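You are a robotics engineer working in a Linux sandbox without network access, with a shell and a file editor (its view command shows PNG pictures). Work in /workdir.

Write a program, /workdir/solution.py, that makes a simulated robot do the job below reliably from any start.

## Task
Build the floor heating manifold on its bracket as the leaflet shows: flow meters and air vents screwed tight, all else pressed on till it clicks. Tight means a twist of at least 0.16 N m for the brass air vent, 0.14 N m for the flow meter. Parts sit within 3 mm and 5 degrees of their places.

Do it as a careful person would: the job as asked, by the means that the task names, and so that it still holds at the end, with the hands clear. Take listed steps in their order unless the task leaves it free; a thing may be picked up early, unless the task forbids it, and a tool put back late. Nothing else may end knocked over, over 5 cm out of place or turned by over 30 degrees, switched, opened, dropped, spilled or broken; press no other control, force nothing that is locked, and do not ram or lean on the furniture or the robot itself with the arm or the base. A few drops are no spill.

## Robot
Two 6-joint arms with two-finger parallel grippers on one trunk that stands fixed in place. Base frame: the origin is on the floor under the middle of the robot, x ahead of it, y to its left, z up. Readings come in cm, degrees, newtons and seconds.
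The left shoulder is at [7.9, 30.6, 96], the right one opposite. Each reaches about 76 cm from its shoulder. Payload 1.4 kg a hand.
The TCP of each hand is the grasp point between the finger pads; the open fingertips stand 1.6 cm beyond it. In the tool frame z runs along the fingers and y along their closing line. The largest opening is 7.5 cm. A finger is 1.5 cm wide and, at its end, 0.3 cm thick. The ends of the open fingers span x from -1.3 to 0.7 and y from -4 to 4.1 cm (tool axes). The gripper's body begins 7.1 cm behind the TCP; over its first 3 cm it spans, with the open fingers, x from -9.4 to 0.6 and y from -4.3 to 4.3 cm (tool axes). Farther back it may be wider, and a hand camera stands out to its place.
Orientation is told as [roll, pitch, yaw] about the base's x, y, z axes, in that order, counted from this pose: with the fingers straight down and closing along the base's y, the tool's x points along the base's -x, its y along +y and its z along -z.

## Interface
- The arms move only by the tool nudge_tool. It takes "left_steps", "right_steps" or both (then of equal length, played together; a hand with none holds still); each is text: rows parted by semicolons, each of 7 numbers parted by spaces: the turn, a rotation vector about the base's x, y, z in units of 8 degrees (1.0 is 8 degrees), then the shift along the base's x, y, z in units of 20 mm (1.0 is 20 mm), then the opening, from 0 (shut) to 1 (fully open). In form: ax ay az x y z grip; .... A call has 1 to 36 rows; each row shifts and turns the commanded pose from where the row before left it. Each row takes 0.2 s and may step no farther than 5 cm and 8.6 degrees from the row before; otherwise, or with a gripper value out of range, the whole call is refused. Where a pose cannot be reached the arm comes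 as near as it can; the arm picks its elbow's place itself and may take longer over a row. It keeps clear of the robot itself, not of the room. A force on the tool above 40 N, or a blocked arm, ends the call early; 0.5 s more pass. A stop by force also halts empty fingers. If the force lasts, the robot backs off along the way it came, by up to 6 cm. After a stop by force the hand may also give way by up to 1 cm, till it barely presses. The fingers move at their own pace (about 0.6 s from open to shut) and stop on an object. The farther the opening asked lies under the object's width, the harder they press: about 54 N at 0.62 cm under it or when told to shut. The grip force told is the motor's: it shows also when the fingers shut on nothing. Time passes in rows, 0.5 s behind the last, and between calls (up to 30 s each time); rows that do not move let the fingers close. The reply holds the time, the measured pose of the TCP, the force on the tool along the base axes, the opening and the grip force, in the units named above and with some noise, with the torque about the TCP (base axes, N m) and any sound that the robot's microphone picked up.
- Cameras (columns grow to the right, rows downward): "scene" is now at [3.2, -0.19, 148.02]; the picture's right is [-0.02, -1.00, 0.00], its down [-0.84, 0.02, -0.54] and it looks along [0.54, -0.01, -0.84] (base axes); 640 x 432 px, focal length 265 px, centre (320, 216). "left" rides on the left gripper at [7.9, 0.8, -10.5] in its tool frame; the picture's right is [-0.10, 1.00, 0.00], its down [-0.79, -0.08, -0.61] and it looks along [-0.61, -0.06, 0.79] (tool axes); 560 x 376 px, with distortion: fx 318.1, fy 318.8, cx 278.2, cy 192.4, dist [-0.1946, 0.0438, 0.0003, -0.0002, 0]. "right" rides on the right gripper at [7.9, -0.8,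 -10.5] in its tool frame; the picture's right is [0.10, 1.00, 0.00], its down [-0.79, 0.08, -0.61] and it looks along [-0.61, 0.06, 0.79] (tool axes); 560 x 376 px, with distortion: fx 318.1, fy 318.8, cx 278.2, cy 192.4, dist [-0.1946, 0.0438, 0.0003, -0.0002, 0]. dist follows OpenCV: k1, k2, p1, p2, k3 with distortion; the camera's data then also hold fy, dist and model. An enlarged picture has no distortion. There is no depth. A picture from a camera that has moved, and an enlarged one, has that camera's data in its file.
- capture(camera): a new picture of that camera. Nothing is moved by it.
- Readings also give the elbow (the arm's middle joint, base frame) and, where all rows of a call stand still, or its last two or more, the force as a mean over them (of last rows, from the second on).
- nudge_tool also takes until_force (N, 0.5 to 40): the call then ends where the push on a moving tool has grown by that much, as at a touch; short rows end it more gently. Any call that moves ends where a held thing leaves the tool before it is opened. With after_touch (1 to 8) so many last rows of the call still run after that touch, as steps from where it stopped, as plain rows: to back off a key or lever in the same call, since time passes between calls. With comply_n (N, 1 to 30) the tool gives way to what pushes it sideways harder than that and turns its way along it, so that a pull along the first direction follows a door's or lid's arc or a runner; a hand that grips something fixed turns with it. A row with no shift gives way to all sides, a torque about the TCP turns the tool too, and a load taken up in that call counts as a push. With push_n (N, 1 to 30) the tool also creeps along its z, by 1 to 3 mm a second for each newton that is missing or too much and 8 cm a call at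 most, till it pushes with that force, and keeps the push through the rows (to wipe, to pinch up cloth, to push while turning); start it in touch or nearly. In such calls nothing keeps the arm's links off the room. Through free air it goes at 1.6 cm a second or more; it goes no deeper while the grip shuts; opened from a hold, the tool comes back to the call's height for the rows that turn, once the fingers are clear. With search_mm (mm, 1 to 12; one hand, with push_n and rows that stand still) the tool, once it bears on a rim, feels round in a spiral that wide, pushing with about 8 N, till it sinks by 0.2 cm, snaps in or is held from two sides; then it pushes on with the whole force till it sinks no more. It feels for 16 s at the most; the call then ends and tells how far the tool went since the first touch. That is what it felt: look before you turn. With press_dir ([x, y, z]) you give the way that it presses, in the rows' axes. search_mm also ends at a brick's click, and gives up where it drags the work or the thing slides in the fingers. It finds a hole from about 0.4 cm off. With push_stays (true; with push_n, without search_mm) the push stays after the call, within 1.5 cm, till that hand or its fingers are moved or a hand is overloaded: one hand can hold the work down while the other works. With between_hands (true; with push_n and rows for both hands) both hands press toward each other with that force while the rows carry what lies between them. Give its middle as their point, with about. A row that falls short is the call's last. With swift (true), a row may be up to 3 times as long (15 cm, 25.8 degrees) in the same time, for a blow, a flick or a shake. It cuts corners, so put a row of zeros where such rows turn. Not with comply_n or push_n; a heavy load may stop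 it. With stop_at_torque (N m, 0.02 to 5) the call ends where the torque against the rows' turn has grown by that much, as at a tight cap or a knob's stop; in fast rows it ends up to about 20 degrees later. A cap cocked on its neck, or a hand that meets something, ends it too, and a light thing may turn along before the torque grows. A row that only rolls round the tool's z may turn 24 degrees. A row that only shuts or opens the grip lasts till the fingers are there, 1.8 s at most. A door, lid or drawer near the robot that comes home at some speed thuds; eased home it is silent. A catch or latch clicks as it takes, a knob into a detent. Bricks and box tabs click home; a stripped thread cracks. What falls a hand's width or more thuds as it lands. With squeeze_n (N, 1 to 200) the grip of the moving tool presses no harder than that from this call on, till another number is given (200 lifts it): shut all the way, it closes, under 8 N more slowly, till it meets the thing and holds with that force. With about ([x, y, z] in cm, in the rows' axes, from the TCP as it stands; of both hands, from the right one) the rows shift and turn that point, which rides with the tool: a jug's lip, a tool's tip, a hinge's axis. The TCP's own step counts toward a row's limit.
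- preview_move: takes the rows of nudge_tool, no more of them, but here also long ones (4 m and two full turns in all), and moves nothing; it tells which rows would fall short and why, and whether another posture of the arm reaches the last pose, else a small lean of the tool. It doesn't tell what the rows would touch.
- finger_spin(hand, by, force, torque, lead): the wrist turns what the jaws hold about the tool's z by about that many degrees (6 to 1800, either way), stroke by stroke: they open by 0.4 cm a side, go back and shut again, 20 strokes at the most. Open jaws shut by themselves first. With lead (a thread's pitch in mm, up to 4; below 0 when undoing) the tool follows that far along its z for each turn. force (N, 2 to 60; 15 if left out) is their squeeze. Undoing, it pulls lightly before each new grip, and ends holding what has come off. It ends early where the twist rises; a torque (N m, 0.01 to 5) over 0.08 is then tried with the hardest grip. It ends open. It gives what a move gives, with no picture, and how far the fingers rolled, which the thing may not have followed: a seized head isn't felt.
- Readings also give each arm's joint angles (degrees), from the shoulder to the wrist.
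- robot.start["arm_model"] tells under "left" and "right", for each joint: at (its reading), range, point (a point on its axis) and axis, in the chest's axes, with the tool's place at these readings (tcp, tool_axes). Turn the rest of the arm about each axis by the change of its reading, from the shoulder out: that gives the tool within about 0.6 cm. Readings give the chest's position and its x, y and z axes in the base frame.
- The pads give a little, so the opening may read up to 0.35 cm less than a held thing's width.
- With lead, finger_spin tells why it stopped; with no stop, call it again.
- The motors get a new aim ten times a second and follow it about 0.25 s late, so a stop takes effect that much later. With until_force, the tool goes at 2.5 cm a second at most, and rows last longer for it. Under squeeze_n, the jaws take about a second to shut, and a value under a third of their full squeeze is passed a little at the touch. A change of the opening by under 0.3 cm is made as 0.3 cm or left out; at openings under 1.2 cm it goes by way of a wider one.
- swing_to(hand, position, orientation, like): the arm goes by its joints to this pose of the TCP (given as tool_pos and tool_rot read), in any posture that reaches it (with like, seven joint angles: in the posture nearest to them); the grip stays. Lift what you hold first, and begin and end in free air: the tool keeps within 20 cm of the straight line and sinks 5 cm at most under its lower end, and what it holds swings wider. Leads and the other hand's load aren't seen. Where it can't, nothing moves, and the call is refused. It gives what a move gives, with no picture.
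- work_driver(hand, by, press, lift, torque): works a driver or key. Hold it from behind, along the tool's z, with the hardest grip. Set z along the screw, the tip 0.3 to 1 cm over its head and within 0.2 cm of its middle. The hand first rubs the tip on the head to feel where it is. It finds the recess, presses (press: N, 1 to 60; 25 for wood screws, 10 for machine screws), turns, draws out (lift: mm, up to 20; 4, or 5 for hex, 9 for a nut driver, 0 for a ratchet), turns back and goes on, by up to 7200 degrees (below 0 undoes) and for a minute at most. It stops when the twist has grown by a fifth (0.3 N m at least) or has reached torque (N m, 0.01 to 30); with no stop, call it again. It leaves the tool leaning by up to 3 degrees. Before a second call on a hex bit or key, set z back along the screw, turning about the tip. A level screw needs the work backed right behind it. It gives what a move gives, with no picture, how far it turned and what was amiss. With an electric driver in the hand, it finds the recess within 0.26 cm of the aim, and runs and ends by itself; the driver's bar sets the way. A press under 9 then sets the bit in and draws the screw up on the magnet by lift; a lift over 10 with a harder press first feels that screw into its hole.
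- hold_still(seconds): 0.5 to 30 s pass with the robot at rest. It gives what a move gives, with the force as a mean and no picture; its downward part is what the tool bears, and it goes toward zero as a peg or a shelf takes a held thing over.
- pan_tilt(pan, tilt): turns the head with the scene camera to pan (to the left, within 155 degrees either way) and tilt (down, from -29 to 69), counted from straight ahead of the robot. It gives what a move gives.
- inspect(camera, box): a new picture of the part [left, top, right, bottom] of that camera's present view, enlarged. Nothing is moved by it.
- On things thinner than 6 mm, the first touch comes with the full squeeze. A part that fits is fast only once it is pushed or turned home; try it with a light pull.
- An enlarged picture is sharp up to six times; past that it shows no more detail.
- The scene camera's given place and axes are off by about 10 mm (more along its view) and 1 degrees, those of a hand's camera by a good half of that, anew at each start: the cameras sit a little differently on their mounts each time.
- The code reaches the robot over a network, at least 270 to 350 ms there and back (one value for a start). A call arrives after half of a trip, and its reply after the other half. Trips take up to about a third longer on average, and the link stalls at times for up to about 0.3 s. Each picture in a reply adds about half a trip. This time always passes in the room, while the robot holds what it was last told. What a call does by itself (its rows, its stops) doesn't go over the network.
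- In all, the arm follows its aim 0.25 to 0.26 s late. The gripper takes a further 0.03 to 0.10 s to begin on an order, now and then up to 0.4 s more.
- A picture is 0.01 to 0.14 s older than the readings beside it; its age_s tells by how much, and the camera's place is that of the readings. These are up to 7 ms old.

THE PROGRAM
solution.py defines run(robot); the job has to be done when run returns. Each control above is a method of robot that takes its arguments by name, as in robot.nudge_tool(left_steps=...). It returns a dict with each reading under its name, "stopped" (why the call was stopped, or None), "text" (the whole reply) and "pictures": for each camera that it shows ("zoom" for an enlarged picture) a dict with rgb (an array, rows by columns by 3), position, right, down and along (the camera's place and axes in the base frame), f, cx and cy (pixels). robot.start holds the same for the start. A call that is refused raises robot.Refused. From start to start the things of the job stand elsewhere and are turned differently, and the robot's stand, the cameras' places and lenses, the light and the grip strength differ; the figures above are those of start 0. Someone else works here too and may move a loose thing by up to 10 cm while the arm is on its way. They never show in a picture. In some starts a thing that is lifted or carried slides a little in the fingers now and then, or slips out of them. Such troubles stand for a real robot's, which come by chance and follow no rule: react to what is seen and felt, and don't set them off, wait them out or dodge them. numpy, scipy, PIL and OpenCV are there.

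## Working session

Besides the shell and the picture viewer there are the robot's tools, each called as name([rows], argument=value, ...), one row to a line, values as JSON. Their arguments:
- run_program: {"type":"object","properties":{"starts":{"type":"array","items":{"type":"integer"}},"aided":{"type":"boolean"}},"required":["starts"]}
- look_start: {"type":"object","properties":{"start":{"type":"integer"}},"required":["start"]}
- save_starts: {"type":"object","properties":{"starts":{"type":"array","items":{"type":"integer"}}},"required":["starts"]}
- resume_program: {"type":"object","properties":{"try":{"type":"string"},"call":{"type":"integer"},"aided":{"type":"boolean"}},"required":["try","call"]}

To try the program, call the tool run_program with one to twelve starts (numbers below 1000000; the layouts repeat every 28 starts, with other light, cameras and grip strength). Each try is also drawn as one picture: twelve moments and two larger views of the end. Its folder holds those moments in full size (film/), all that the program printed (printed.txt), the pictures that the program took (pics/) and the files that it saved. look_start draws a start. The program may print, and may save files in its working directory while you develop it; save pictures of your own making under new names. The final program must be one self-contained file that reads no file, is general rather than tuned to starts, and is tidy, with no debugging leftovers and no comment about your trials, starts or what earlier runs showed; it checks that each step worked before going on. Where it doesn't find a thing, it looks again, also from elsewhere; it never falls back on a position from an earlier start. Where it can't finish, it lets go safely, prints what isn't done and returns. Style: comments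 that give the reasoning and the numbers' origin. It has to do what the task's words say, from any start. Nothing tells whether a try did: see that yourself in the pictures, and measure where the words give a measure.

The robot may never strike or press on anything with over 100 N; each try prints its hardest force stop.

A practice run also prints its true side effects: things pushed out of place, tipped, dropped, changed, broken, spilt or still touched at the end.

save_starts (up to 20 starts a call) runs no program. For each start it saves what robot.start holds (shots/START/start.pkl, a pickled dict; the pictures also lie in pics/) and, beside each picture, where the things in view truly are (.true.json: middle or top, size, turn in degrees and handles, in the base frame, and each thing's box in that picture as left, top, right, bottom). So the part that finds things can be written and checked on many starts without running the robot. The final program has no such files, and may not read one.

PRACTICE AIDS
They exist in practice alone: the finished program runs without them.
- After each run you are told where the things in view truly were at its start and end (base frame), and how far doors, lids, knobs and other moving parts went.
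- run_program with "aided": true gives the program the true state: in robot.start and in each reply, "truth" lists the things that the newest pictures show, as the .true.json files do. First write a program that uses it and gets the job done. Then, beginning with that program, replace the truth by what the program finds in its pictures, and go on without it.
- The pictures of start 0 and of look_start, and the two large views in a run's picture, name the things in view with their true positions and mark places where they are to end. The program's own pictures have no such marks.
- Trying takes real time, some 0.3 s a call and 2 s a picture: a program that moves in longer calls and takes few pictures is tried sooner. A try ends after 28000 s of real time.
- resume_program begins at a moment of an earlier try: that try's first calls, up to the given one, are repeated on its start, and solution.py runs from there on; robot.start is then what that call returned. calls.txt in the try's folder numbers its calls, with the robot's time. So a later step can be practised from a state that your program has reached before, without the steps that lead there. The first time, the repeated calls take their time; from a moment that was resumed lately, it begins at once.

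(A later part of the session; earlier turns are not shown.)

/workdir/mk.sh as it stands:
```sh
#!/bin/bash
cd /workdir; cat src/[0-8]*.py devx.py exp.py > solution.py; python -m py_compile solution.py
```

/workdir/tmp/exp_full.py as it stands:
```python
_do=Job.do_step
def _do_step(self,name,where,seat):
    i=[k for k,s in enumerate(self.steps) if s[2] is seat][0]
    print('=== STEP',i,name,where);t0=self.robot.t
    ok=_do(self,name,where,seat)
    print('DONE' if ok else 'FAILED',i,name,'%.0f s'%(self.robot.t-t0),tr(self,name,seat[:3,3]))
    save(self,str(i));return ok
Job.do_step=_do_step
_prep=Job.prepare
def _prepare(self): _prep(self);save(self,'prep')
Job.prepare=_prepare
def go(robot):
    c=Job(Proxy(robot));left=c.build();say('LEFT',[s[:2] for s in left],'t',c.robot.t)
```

```bash
cd /workdir; cp tmp/exp_full.py exp.py; ./mk.sh; ls runs | sed 's/_start/ /' | awk '{print $2}' | sort -n | uniq | tr '\n' ' '
```

```text
0 1 2 3 4 5 6 7 8 9 10 11 12 13 14 15 16 17 28 29 31 34 36 39 41 42 44 45 
```

run_program(starts=[57,58,59,60,61,62,63,64,65,66,67,68], aided=true)

```text
start 57: the program ran to its end; ended at 1868 s after 853 calls; force stops 0; side effects: none; picture: runs/047_start57/film.png
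truly, at the start (base frame, cm): red flow bar middle [53.3, 22.6, 78.3], turned 10.0 degrees; blue return bar middle [54.7, 14.7, 78.3], turned 10.0 degrees; flow meter middle [65.4, -30.2, 78.6], turned -86.0 degrees; flow meter middle [65.8, -36.1, 78.6], turned -86.0 degrees; flow meter middle [66.2, -42.1, 78.6], turned -86.0 degrees; red locking collar middle [40.6, 3.2, 74.9], turned -101.0 degrees; red locking collar middle [42.8, -4.1, 74.9], turned -114.0 degrees; red locking collar middle [42.6, -11.0, 74.9], turned -109.0 degrees; brass air vent middle [59.4, -30.6, 78.3], turned -86.0 degrees; brass air vent middle [60.2, -42.5, 78.3], turned -86.0 degrees; white valve head middle [42.2, -22.3, 76.7], turned -60.0 degrees; white valve head middle [43.1, -33.1, 76.7], turned -110.0 degrees; white valve head middle [43.5, -40.4, 76.7], turned -86.0 degrees; red thermometer middle [52.9, -31.0, 75.8], turned -86.0 degrees; blue thermometer middle [53.7, -43.0, 75.8], turned -86.0 degrees; bar rest middle [54.7, 18.8, 75.3], turned -80.0 degrees
truly, at the end (base frame, cm): red flow bar middle [62.5, -5.8, 84.3], turned -90.0 degrees; blue return bar middle [52.5, -5.8, 80.3], turned -90.0 degrees; flow meter middle [62.5, -1.0, 89.0], turned -79.0 degrees; flow meter middle [62.5, -6.5, 89.0], turned -35.0 degrees; flow meter middle [62.5, -12.0, 89.0], turned -22.0 degrees; red locking collar middle [62.5, -1.0, 87.9], turned -91.0 degrees; red locking collar middle [62.5, -12.0, 87.9], turned -114.0 degrees; red locking collar middle [62.5, -6.5, 87.9], turned -86.0 degrees; brass air vent middle [62.5, -18.3, 88.7], turned -88.0 degrees; brass air vent middle [52.5, -18.3, 84.7], turned -108.0 degrees; white valve head middle [52.4, -1.0, 84.9], turned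 -60.0 degrees; white valve head middle [52.5, -6.5, 84.9], turned -73.0 degrees; white valve head middle [52.4, -12.0, 84.9], turned -71.0 degrees; red thermometer middle [62.5, 5.3, 87.5], turned -86.0 degrees; blue thermometer middle [52.5, 5.3, 83.5], turned -71.0 degrees; bar rest middle [54.7, 18.8, 75.3], turned -80.0 degrees
LEFT [] t 1868.2

start 58: the program ran to its end; ended at 1925 s after 900 calls; force stops 0; side effects: none; picture: runs/047_start58/film.png
truly, at the start (base frame, cm): red flow bar middle [48.6, 31.2, 78.3], turned -3.0 degrees; blue return bar middle [48.2, 23.2, 78.3], turned -3.0 degrees; flow meter middle [67.2, -21.6, 78.6], turned -91.0 degrees; flow meter middle [67.1, -27.6, 78.6], turned -91.0 degrees; flow meter middle [67.0, -33.6, 78.6], turned -91.0 degrees; red locking collar middle [42.3, 12.3, 74.9], turned -120.0 degrees; red locking collar middle [43.1, 4.8, 74.9], turned -106.0 degrees; red locking collar middle [42.4, -11.0, 74.9], turned -99.0 degrees; brass air vent middle [61.2, -21.5, 78.3], turned -91.0 degrees; brass air vent middle [61.0, -33.5, 78.3], turned -91.0 degrees; white valve head middle [45.7, -22.6, 76.7], turned -112.0 degrees; white valve head middle [45.4, -29.5, 76.7], turned -112.0 degrees; white valve head middle [42.9, -38.0, 76.7], turned -79.0 degrees; red thermometer middle [54.7, -21.4, 75.8], turned -91.0 degrees; blue thermometer middle [54.5, -33.4, 75.8], turned -91.0 degrees; bar rest middle [49.1, 27.2, 75.3], turned -93.0 degrees
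truly, at the end (base frame, cm): red flow bar middle [62.5, -0.8, 84.3], turned -90.0 degrees; blue return bar middle [52.5, -0.8, 80.3], turned -90.0 degrees; flow meter middle [62.5, -7.0, 89.0], turned -61.0 degrees; flow meter middle [62.5, 4.0, 89.0], turned -33.0 degrees; flow meter middle [62.5, -1.5, 89.0], turned -61.0 degrees; red locking collar middle [62.5, 4.0, 87.9], turned -142.0 degrees; red locking collar middle [62.5, -7.0, 87.9], turned -107.0 degrees; red locking collar middle [62.5, -1.5, 87.9], turned -84.0 degrees; brass air vent middle [52.5, -13.3, 84.7], turned -142.0 degrees; brass air vent middle [62.5, -13.3, 88.7], turned -97.0 degrees; white valve head middle [52.4, -7.0, 84.9], turned -98.0 degrees; white valve head middle [52.5, -1.5, 84.8], turned -75.0 degrees; white valve head middle [52.5, 4.0, 84.9], turned -79.0 degrees; red thermometer middle [62.5, 10.3, 87.5], turned -112.0 degrees; blue thermometer middle [52.6, 10.3, 83.5], turned -114.0 degrees; bar rest middle [49.1, 27.2, 75.3], turned -93.0 degrees
LEFT [] t 1924.8

start 59: the program ran to its end; ended at 1836 s after 817 calls; force stops 0; side effects: none; picture: runs/047_start59/film.png
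truly, at the start (base frame, cm): red flow bar middle [51.9, 24.3, 78.3], turned 2.0 degrees; blue return bar middle [52.2, 16.3, 78.3], turned 2.0 degrees; flow meter middle [59.1, -31.5, 78.6], turned -75.0 degrees; flow meter middle [60.7, -37.3, 78.6], turned -75.0 degrees; flow meter middle [62.2, -43.0, 78.6], turned -75.0 degrees; red locking collar middle [40.1, 1.6, 74.9], turned -99.0 degrees; red locking collar middle [40.2, -7.5, 74.9], turned -72.0 degrees; red locking collar middle [39.7, -15.8, 74.9], turned -67.0 degrees; brass air vent middle [53.3, -33.0, 78.3], turned -75.0 degrees; brass air vent middle [56.4, -44.6, 78.3], turned -75.0 degrees; white valve head middle [35.7, -22.1, 76.7], turned -92.0 degrees; white valve head middle [38.9, -29.1, 76.7], turned -70.0 degrees; white valve head middle [36.6, -39.1, 76.7], turned -72.0 degrees; red thermometer middle [47.0, -34.7, 75.8], turned -75.0 degrees; blue thermometer middle [50.2, -46.3, 75.8], turned -75.0 degrees; bar rest middle [52.8, 20.4, 75.3], turned -88.0 degrees
truly, at the end (base frame, cm): red flow bar middle [57.5, -5.8, 84.3], turned -90.0 degrees; blue return bar middle [47.5, -5.8, 80.3], turned -90.0 degrees; flow meter middle [57.5, -6.5, 89.0], turned -68.0 degrees; flow meter middle [57.5, -1.0, 89.0], turned -67.0 degrees; flow meter middle [57.5, -12.0, 89.0], turned -15.0 degrees; red locking collar middle [57.5, -1.0, 87.9], turned -99.0 degrees; red locking collar middle [57.5, -12.0, 87.9], turned -88.0 degrees; red locking collar middle [57.5, -6.5, 87.9], turned -16.0 degrees; brass air vent middle [57.6, -18.3, 88.7], turned -78.0 degrees; brass air vent middle [47.5, -18.3, 84.7], turned -89.0 degrees; white valve head middle [47.4, -1.0, 84.9], turned -55.0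 degrees; white valve head middle [47.5, -6.5, 84.9], turned -33.0 degrees; white valve head middle [47.4, -12.1, 84.9], turned -57.0 degrees; red thermometer middle [57.5, 5.3, 87.5], turned -75.0 degrees; blue thermometer middle [47.5, 5.3, 83.5], turned -91.0 degrees; drilled parts block middle [54.6, -38.9, 75.1], turned -75.0 degrees
LEFT [] t 1836.0

start 60: the program ran to its end; ended at 1952 s after 912 calls; force stops 1, the hardest at 47 N; side effects: none; picture: runs/047_start60/film.png
truly, at the start (base frame, cm): red flow bar middle [48.6, 28.8, 78.3], turned 6.0 degrees; blue return bar middle [49.4, 20.8, 78.3], turned 6.0 degrees; flow meter middle [67.7, -27.3, 78.6], turned -90.0 degrees; flow meter middle [67.7, -33.3, 78.6], turned -90.0 degrees; flow meter middle [67.7, -39.3, 78.6], turned -90.0 degrees; red locking collar middle [42.6, 9.0, 74.9], turned -102.0 degrees; red locking collar middle [43.3, 0.9, 74.9], turned -68.0 degrees; red locking collar middle [43.5, -10.5, 74.9], turned -61.0 degrees; brass air vent middle [61.7, -27.3, 78.3], turned -90.0 degrees; brass air vent middle [61.7, -39.3, 78.3], turned -90.0 degrees; white valve head middle [45.4, -21.1, 76.7], turned -65.0 degrees; white valve head middle [42.7, -28.9, 76.7], turned -96.0 degrees; white valve head middle [46.1, -35.6, 76.7], turned -102.0 degrees; red thermometer middle [55.2, -27.2, 75.8], turned -90.0 degrees; blue thermometer middle [55.2, -39.2, 75.8], turned -90.0 degrees; bar rest middle [49.7, 24.9, 75.3], turned -84.0 degrees
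truly, at the end (base frame, cm): red flow bar middle [62.5, -0.8, 84.3], turned -90.0 degrees; blue return bar middle [52.5, -0.8, 80.3], turned -90.0 degrees; flow meter middle [62.5, -1.5, 89.0], turned 5.0 degrees; flow meter middle [62.5, 4.0, 89.0], turned -30.0 degrees; flow meter middle [62.5, -7.0, 89.0], turned -21.0 degrees; red locking collar middle [62.5, 4.0, 87.9], turned -117.0 degrees; red locking collar middle [62.5, -7.0, 87.9], turned -60.0 degrees; red locking collar middle [62.5, -1.5, 87.9], turned -42.0 degrees; brass air vent middle [62.5, -13.3, 88.7], turned -100.0 degrees; brass air vent middle [52.5, -13.3, 84.7], turned -107.0 degrees; white valve head middle [52.4, -7.0, 84.9], turned -53.0 degrees; white valve head middle [52.5, 4.0, 84.8], turned -60.0 degrees; white valve head middle [52.5, -1.5, 84.8], turned -66.0 degrees; red thermometer middle [62.5, 10.3, 87.5], turned -78.0 degrees; blue thermometer middle [52.5, 10.3, 83.5], turned -91.0 degrees; bar rest middle [49.7, 24.9, 75.3], turned -84.0 degrees
LEFT [] t 1952.1

start 61: the program ran to its end; ended at 1919 s after 865 calls; force stops 0; side effects: none; picture: runs/047_start61/film.png
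truly, at the start (base frame, cm): red flow bar middle [54.1, 33.0, 78.3], turned -6.0 degrees; blue return bar middle [53.3, 25.0, 78.3], turned -6.0 degrees; flow meter middle [64.8, -25.0, 78.6], turned -81.0 degrees; flow meter middle [65.7, -31.0, 78.6], turned -81.0 degrees; flow meter middle [66.6, -36.9, 78.6], turned -81.0 degrees; red locking collar middle [39.6, 8.2, 74.9], turned -91.0 degrees; red locking collar middle [45.1, -14.2, 74.9], turned -80.0 degrees; red locking collar middle [43.9, -1.6, 74.9], turned -109.0 degrees; brass air vent middle [58.8, -25.9, 78.3], turned -81.0 degrees; brass air vent middle [60.6, -37.8, 78.3], turned -81.0 degrees; white valve head middle [44.4, -21.7, 76.7], turned -109.0 degrees; white valve head middle [42.2, -29.9, 76.7], turned -81.0 degrees; white valve head middle [40.8, -39.0, 76.7], turned -89.0 degrees; red thermometer middle [52.4, -26.9, 75.8], turned -81.0 degrees; blue thermometer middle [54.2, -38.8, 75.8], turned -81.0 degrees; drilled parts block middle [59.5, -31.9, 75.1], turned -81.0 degrees
truly, at the end (base frame, cm): red flow bar middle [62.5, -0.8, 84.3], turned -90.0 degrees; blue return bar middle [52.5, -0.8, 80.3], turned -90.0 degrees; flow meter middle [62.5, -1.5, 89.0], turned -72.0 degrees; flow meter middle [62.5, 4.0, 89.0], turned -27.0 degrees; flow meter middle [62.5, -7.0, 89.0], turned -13.0 degrees; red locking collar middle [62.5, 4.0, 87.9], turned -77.0 degrees; red locking collar middle [62.5, -1.5, 87.9], turned -40.0 degrees; red locking collar middle [62.5, -7.0, 87.9], turned -109.0 degrees; brass air vent middle [62.5, -13.3, 88.7], turned -72.0 degrees; brass air vent middle [52.5, -13.3, 84.7], turned -103.0 degrees; white valve head middle [52.4, -7.0, 84.9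], turned -95.0 degrees; white valve head middle [52.4, -1.5, 84.9], turned -43.0 degrees; white valve head middle [52.5, 4.0, 84.8], turned -89.0 degrees; red thermometer middle [62.5, 10.3, 87.5], turned -102.0 degrees; blue thermometer middle [52.5, 10.3, 83.5], turned -101.0 degrees; bar rest middle [54.5, 28.9, 75.3], turned -96.0 degrees
LEFT [] t 1918.7

start 62: the program ran to its end; ended at 2024 s after 930 calls; force stops 0; side effects: none; picture: runs/047_start62/film.png
truly, at the start (base frame, cm): red flow bar middle [55.5, 31.1, 78.3], turned -5.0 degrees; blue return bar middle [54.8, 23.1, 78.3], turned -5.0 degrees; flow meter middle [68.9, -24.3, 78.6], turned -94.0 degrees; flow meter middle [68.5, -30.3, 78.6], turned -94.0 degrees; flow meter middle [68.0, -36.3, 78.6], turned -94.0 degrees; red locking collar middle [41.7, 4.5, 74.9], turned -114.0 degrees; red locking collar middle [45.9, -1.7, 74.9], turned -81.0 degrees; red locking collar middle [42.1, -12.8, 74.9], turned -69.0 degrees; brass air vent middle [62.9, -23.9, 78.3], turned -94.0 degrees; brass air vent middle [62.0, -35.8, 78.3], turned -94.0 degrees; white valve head middle [41.3, -20.8, 76.7], turned -81.0 degrees; white valve head middle [48.1, -29.2, 76.7], turned -70.0 degrees; white valve head middle [41.3, -39.6, 76.7], turned -79.0 degrees; red thermometer middle [56.5, -23.4, 75.8], turned -94.0 degrees; blue thermometer middle [55.5, -35.3, 75.8], turned -94.0 degrees; bar rest middle [55.9, 27.1, 75.3], turned -95.0 degrees
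truly, at the end (base frame, cm): red flow bar middle [62.5, -0.8, 84.3], turned -90.0 degrees; blue return bar middle [52.5, -0.8, 80.3], turned -90.0 degrees; flow meter middle [62.5, -7.0, 89.0], turned -66.0 degrees; flow meter middle [62.5, -1.5, 89.0], turned -27.0 degrees; flow meter middle [62.5, 4.0, 89.0], turned -77.0 degrees; red locking collar middle [62.5, 4.0, 87.9], turned -99.0 degrees; red locking collar middle [62.5, -7.0, 87.9], turned -122.0 degrees; red locking collar middle [62.5, -1.5, 87.9], turned -41.0 degrees; brass air vent middle [52.5, -13.3, 84.7], turned -46.0 degrees; brass air vent middle [62.6, -13.3, 88.7], turned -80.0 degrees; white valve head middle [52.4, 4.0, 84.9], turned -81.0 degrees; white valve head middle [52.5, -1.5, 84.8], turned -33.0 degrees; white valve head middle [52.5, -7.0, 84.8], turned -49.0 degrees; red thermometer middle [62.4, 10.3, 87.5], turned -124.0 degrees; blue thermometer middle [52.5, 10.3, 83.5], turned -124.0 degrees; bar rest middle [55.9, 27.1, 75.3], turned -95.0 degrees
LEFT [] t 2023.6

start 63: the program ran to its end; ended at 1459 s after 691 calls; force stops 1, the hardest at 40 N; side effects: none; picture: runs/047_start63/film.png
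truly, at the start (base frame, cm): red flow bar middle [48.5, 21.2, 78.3], turned 4.0 degrees; blue return bar middle [49.0, 13.2, 78.3], turned 4.0 degrees; flow meter middle [66.2, -32.8, 78.6], turned -105.0 degrees; flow meter middle [64.6, -38.6, 78.6], turned -105.0 degrees; red locking collar middle [46.2, 1.0, 74.9], turned -59.0 degrees; red locking collar middle [45.6, -7.5, 74.9], turned -102.0 degrees; red locking collar middle [39.5, -3.9, 74.9], turned -86.0 degrees; brass air vent middle [60.4, -31.3, 78.3], turned -105.0 degrees; brass air vent middle [57.3, -42.9, 78.3], turned -105.0 degrees; white valve head middle [43.1, -20.9, 76.7], turned -116.0 degrees; white valve head middle [41.1, -33.7, 76.7], turned -73.0 degrees; white valve head middle [42.4, -40.9, 76.7], turned -87.0 degrees; red thermometer middle [54.1, -29.7, 75.8], turned -105.0 degrees; blue thermometer middle [51.0, -41.3, 75.8], turned -105.0 degrees; drilled parts block middle [58.6, -37.1, 75.1], turned -105.0 degrees; bar rest middle [49.5, 17.3, 75.3], turned -86.0 degrees
truly, at the end (base frame, cm): red flow bar middle [62.5, -5.8, 84.3], turned -90.0 degrees; blue return bar middle [52.5, -5.8, 80.3], turned -90.0 degrees; flow meter middle [62.5, -12.0, 89.0], turned -67.0 degrees; flow meter middle [62.5, -6.5, 89.0], turned -82.0 degrees; flow meter middle [62.5, -1.0, 89.0], turned -101.0 degrees; red locking collar middle [46.2, 1.0, 74.9], turned -59.0 degrees; red locking collar middle [45.6, -7.5, 74.9], turned -102.0 degrees; red locking collar middle [39.8, -3.6, 74.9], turned -86.0 degrees; brass air vent middle [52.5, -18.3, 84.7], turned -67.0 degrees; brass air vent middle [62.5, -18.3, 88.7], turned -98.0 degrees; white valve head middle [43.1, -20.9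, 76.7], turned -116.0 degrees; white valve head middle [41.1, -33.7, 76.7], turned -73.0 degrees; white valve head middle [42.4, -40.9, 76.7], turned -87.0 degrees; red thermometer middle [54.1, -29.7, 75.8], turned -105.0 degrees; blue thermometer middle [51.0, -41.3, 75.8], turned -105.0 degrees; drilled parts block middle [58.6, -37.0, 75.1], turned -105.0 degrees
LEFT [('collar', 'left meter'), ('collar', 'middle meter'), ('collar', 'right meter'), ('valve head', 'left boss'), ('valve head', 'middle boss'), ('valve head', 'right boss'), ('red thermometer', 'red bar'), ('blue thermometer', 'blue bar')] t 1458.8

start 64: the program ran to its end; ended at 2000 s after 901 calls; force stops 0; side effects: none; picture: runs/047_start64/film.png
truly, at the start (base frame, cm): red flow bar middle [49.7, 32.8, 78.3], turned 1.0 degrees; blue return bar middle [49.8, 24.8, 78.3], turned 1.0 degrees; flow meter middle [66.3, -24.1, 78.6], turned -96.0 degrees; flow meter middle [65.7, -30.1, 78.6], turned -96.0 degrees; flow meter middle [65.1, -36.1, 78.6], turned -96.0 degrees; red locking collar middle [40.2, 5.5, 74.9], turned -72.0 degrees; red locking collar middle [43.1, -0.6, 74.9], turned -80.0 degrees; red locking collar middle [41.8, -8.6, 74.9], turned -77.0 degrees; brass air vent middle [60.3, -23.5, 78.3], turned -96.0 degrees; brass air vent middle [59.2, -35.5, 78.3], turned -96.0 degrees; white valve head middle [45.3, -19.6, 76.7], turned -119.0 degrees; white valve head middle [42.7, -27.4, 76.7], turned -80.0 degrees; white valve head middle [41.6, -36.7, 76.7], turned -65.0 degrees; red thermometer middle [53.9, -22.9, 75.8], turned -96.0 degrees; blue thermometer middle [52.7, -34.9, 75.8], turned -96.0 degrees; bar rest middle [50.5, 28.8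, 75.3], turned -89.0 degrees
truly, at the end (base frame, cm): red flow bar middle [62.5, -0.8, 84.3], turned -90.0 degrees; blue return bar middle [52.5, -0.8, 80.3], turned -90.0 degrees; flow meter middle [62.5, -7.0, 89.0], turned -48.0 degrees; flow meter middle [62.5, -1.5, 89.0], turned -27.0 degrees; flow meter middle [62.5, 4.0, 89.0], turned -87.0 degrees; red locking collar middle [62.5, 4.0, 87.9], turned -64.0 degrees; red locking collar middle [62.5, -7.0, 87.9], turned -103.0 degrees; red locking collar middle [62.5, -1.5, 87.9], turned -85.0 degrees; brass air vent middle [52.4, -13.3, 84.7], turned -109.0 degrees; brass air vent middle [62.5, -13.3, 88.7], turned -105.0 degrees; white valve head middle [52.5, 4.0, 84.8], turned -119.0 degrees; white valve head middle [52.6, -1.5, 84.9], turned -4.0 degrees; white valve head middle [52.4, -7.0, 84.9], turned -65.0 degrees; red thermometer middle [62.5, 10.3, 87.5], turned -111.0 degrees; blue thermometer middle [52.6, 10.3, 83.5], turned -77.0 degrees; bar rest middle [50.5, 28.8, 75.3], turned -89.0 degrees
LEFT [] t 2000.1

start 65: the program ran to its end; ended at 2049 s after 987 calls; force stops 0; side effects: none; picture: runs/047_start65/film.png
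truly, at the start (base frame, cm): red flow bar middle [55.0, 34.0, 78.3], turned -6.0 degrees; blue return bar middle [54.1, 26.0, 78.3], turned -6.0 degrees; flow meter middle [63.5, -22.8, 78.6], turned -78.0 degrees; flow meter middle [64.8, -28.6, 78.6], turned -78.0 degrees; flow meter middle [66.0, -34.5, 78.6], turned -78.0 degrees; red locking collar middle [42.8, 13.6, 74.9], turned -94.0 degrees; red locking collar middle [44.9, 5.9, 74.9], turned -113.0 degrees; red locking collar middle [46.0, -9.1, 74.9], turned -101.0 degrees; brass air vent middle [57.6, -24.0, 78.3], turned -78.0 degrees; brass air vent middle [60.1, -35.8, 78.3], turned -78.0 degrees; white valve head middle [41.2, -20.8, 76.7], turned -102.0 degrees; white valve head middle [44.3, -29.8, 76.7], turned -86.0 degrees; white valve head middle [41.0, -40.0, 76.7], turned -89.0 degrees; red thermometer middle [51.3, -25.4, 75.8], turned -78.0 degrees; blue thermometer middle [53.8, -37.1, 75.8], turned -78.0 degrees; bar rest middle [55.3, 29.9, 75.3], turned -96.0 degrees
truly, at the end (base frame, cm): red flow bar middle [62.5, -0.8, 84.3], turned -90.0 degrees; blue return bar middle [52.5, -0.8, 80.3], turned -90.0 degrees; flow meter middle [62.5, -1.5, 89.0], turned -64.0 degrees; flow meter middle [62.5, 4.0, 89.0], turned -46.0 degrees; flow meter middle [62.5, -7.0, 89.0], turned -8.0 degrees; red locking collar middle [62.5, 4.0, 87.9], turned -125.0 degrees; red locking collar middle [62.5, -1.5, 87.9], turned -131.0 degrees; red locking collar middle [62.5, -7.0, 87.9], turned -95.0 degrees; brass air vent middle [62.5, -13.3, 88.7], turned -104.0 degrees; brass air vent middle [52.5, -13.3, 84.7], turned -102.0 degrees; white valve head middle [52.4, -7.0, 84.9], turned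 -88.0 degrees; white valve head middle [52.5, -1.5, 84.8], turned -51.0 degrees; white valve head middle [52.5, 4.0, 84.9], turned -53.0 degrees; red thermometer middle [62.5, 10.3, 87.5], turned -43.0 degrees; blue thermometer middle [52.6, 10.3, 83.5], turned -63.0 degrees; bar rest middle [55.3, 29.9, 75.3], turned -96.0 degrees
LEFT [] t 2048.8

start 66: the program ran to its end; ended at 1818 s after 859 calls; force stops 0; side effects: none; picture: runs/047_start66/film.png
truly, at the start (base frame, cm): red flow bar middle [55.9, 29.3, 78.3], turned -7.0 degrees; blue return bar middle [54.9, 21.4, 78.3], turned -7.0 degrees; flow meter middle [64.4, -25.8, 78.6], turned -69.0 degrees; flow meter middle [66.5, -31.4, 78.6], turned -69.0 degrees; flow meter middle [68.7, -37.0, 78.6], turned -69.0 degrees; red locking collar middle [44.8, 6.8, 74.9], turned -77.0 degrees; red locking collar middle [46.4, -3.1, 74.9], turned -91.0 degrees; red locking collar middle [44.0, -13.1, 74.9], turned -115.0 degrees; brass air vent middle [58.8, -28.0, 78.3], turned -69.0 degrees; brass air vent middle [63.0, -39.2, 78.3], turned -69.0 degrees; white valve head middle [45.0, -23.4, 76.7], turned -92.0 degrees; white valve head middle [44.7, -30.4, 76.7], turned -100.0 degrees; white valve head middle [45.1, -38.9, 76.7], turned -108.0 degrees; red thermometer middle [52.7, -30.3, 75.8], turned -69.0 degrees; blue thermometer middle [57.0, -41.5, 75.8], turned -69.0 degrees; drilled parts block middle [60.7, -33.7, 75.1], turned -69.0 degrees
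truly, at the end (base frame, cm): red flow bar middle [62.5, -0.8, 84.3], turned -90.0 degrees; blue return bar middle [52.5, -0.8, 80.3], turned -90.0 degrees; flow meter middle [62.5, 4.0, 89.0], turned 4.0 degrees; flow meter middle [62.5, -1.5, 89.0], turned 19.0 degrees; flow meter middle [62.5, -7.0, 89.0], turned -2.0 degrees; red locking collar middle [62.5, 4.0, 87.9], turned -78.0 degrees; red locking collar middle [62.5, -7.0, 87.9], turned -92.0 degrees; red locking collar middle [62.5, -1.5, 87.9], turned -86.0 degrees; brass air vent middle [62.5, -13.3, 88.7], turned -75.0 degrees; brass air vent middle [52.5, -13.3, 84.7], turned -97.0 degrees; white valve head middle [52.4, -7.0, 84.9], turned -40.0 degrees; white valve head middle [52.4, 4.0, 84.9], turned -85.0 degrees; white valve head middle [52.5, -1.5, 84.8], turned -57.0 degrees; red thermometer middle [62.5, 10.3, 87.5], turned -55.0 degrees; blue thermometer middle [52.5, 10.3, 83.5], turned -62.0 degrees; bar rest middle [56.2, 25.3, 75.3], turned -97.0 degrees
LEFT [] t 1818.0

start 67: the program ran to its end; ended at 1891 s after 851 calls; force stops 0; side effects: none; picture: runs/047_start67/film.png
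truly, at the start (base frame, cm): red flow bar middle [46.1, 24.1, 78.3], turned 21.0 degrees; blue return bar middle [49.0, 16.6, 78.3], turned 21.0 degrees; flow meter middle [58.6, -26.8, 78.6], turned -94.0 degrees; flow meter middle [58.2, -32.8, 78.6], turned -94.0 degrees; flow meter middle [57.9, -38.7, 78.6], turned -94.0 degrees; red locking collar middle [40.6, 3.5, 74.9], turned -59.0 degrees; red locking collar middle [40.3, -6.7, 74.9], turned -96.0 degrees; red locking collar middle [37.8, -13.7, 74.9], turned -86.0 degrees; brass air vent middle [52.6, -26.4, 78.3], turned -94.0 degrees; brass air vent middle [51.9, -38.4, 78.3], turned -94.0 degrees; white valve head middle [35.5, -22.5, 76.7], turned -78.0 degrees; white valve head middle [38.6, -33.6, 76.7], turned -79.0 degrees; white valve head middle [38.0, -43.7, 76.7], turned -79.0 degrees; red thermometer middle [46.1, -26.0, 75.8], turned -94.0 degrees; blue thermometer middle [45.4, -37.9, 75.8], turned -94.0 degrees; bar rest middle [48.3, 20.7, 75.3], turned -69.0 degrees
truly, at the end (base frame, cm): red flow bar middle [57.5, -5.8, 84.3], turned -90.0 degrees; blue return bar middle [47.5, -5.8, 80.3], turned -90.0 degrees; flow meter middle [57.5, -12.0, 89.0], turned -131.0 degrees; flow meter middle [57.5, -1.0, 89.0], turned -27.0 degrees; flow meter middle [57.5, -6.5, 89.0], turned -86.0 degrees; red locking collar middle [57.5, -1.0, 87.9], turned -82.0 degrees; red locking collar middle [57.5, -12.0, 87.9], turned -96.0 degrees; red locking collar middle [57.5, -6.5, 87.9], turned -64.0 degrees; brass air vent middle [47.5, -18.3, 84.7], turned 179.0 degrees; brass air vent middle [57.6, -18.3, 88.7], turned -94.0 degrees; white valve head middle [47.4, -12.1, 84.9], turned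 -116.0 degrees; white valve head middle [47.5, -6.5, 84.9], turned -72.0 degrees; white valve head middle [47.5, -1.0, 84.9], turned -80.0 degrees; red thermometer middle [57.4, 5.3, 87.5], turned -102.0 degrees; blue thermometer middle [47.5, 5.3, 83.5], turned -80.0 degrees; bar rest middle [48.3, 20.7, 75.3], turned -69.0 degrees
LEFT [] t 1890.8

start 68: the program ran to its end; ended at 1980 s after 955 calls; force stops 0; side effects: none; picture: runs/047_start68/film.png
truly, at the start (base frame, cm): red flow bar middle [49.2, 32.1, 78.3], turned -1.0 degrees; blue return bar middle [49.0, 24.1, 78.3], turned -1.0 degrees; flow meter middle [65.9, -25.8, 78.6], turned -88.0 degrees; flow meter middle [66.2, -31.8, 78.6], turned -88.0 degrees; flow meter middle [66.4, -37.8, 78.6], turned -88.0 degrees; red locking collar middle [44.7, 13.1, 74.9], turned -116.0 degrees; red locking collar middle [44.7, 4.8, 74.9], turned -74.0 degrees; red locking collar middle [44.3, -15.8, 74.9], turned -120.0 degrees; brass air vent middle [59.9, -26.0, 78.3], turned -88.0 degrees; brass air vent middle [60.4, -38.0, 78.3], turned -88.0 degrees; white valve head middle [41.4, -23.0, 76.7], turned -88.0 degrees; white valve head middle [46.7, -30.3, 76.7], turned -80.0 degrees; white valve head middle [46.7, -39.4, 76.7], turned -76.0 degrees; red thermometer middle [53.4, -26.3, 75.8], turned -88.0 degrees; blue thermometer middle [53.9, -38.3, 75.8], turned -88.0 degrees; bar rest middle [49.9, 28.1, 75.3], turned -91.0 degrees
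truly, at the end (base frame, cm): red flow bar middle [62.5, -0.8, 84.3], turned -90.0 degrees; blue return bar middle [52.5, -0.8, 80.3], turned -90.0 degrees; flow meter middle [62.5, 4.0, 89.0], turned -55.0 degrees; flow meter middle [62.5, -1.5, 89.0], turned -40.0 degrees; flow meter middle [62.5, -7.0, 89.0], turned -67.0 degrees; red locking collar middle [62.5, 4.0, 87.9], turned -140.0 degrees; red locking collar middle [62.5, -7.0, 87.9], turned -83.0 degrees; red locking collar middle [62.5, -1.5, 87.9], turned -73.0 degrees; brass air vent middle [62.5, -13.3, 88.7], turned -5.0 degrees; brass air vent middle [52.4, -13.3, 84.7], turned -126.0 degrees; white valve head middle [52.5, 4.0, 84.9], turned -52.0 degrees; white valve head middle [52.5, -1.5, 84.9], turned -6.0 degrees; white valve head middle [52.5, -7.0, 84.8], turned -25.0 degrees; red thermometer middle [62.5, 10.3, 87.5], turned -51.0 degrees; blue thermometer middle [52.6, 10.3, 83.5], turned -119.0 degrees; bar rest middle [49.9, 28.1, 75.3], turned -92.0 degrees
LEFT [] t 1979.8
```

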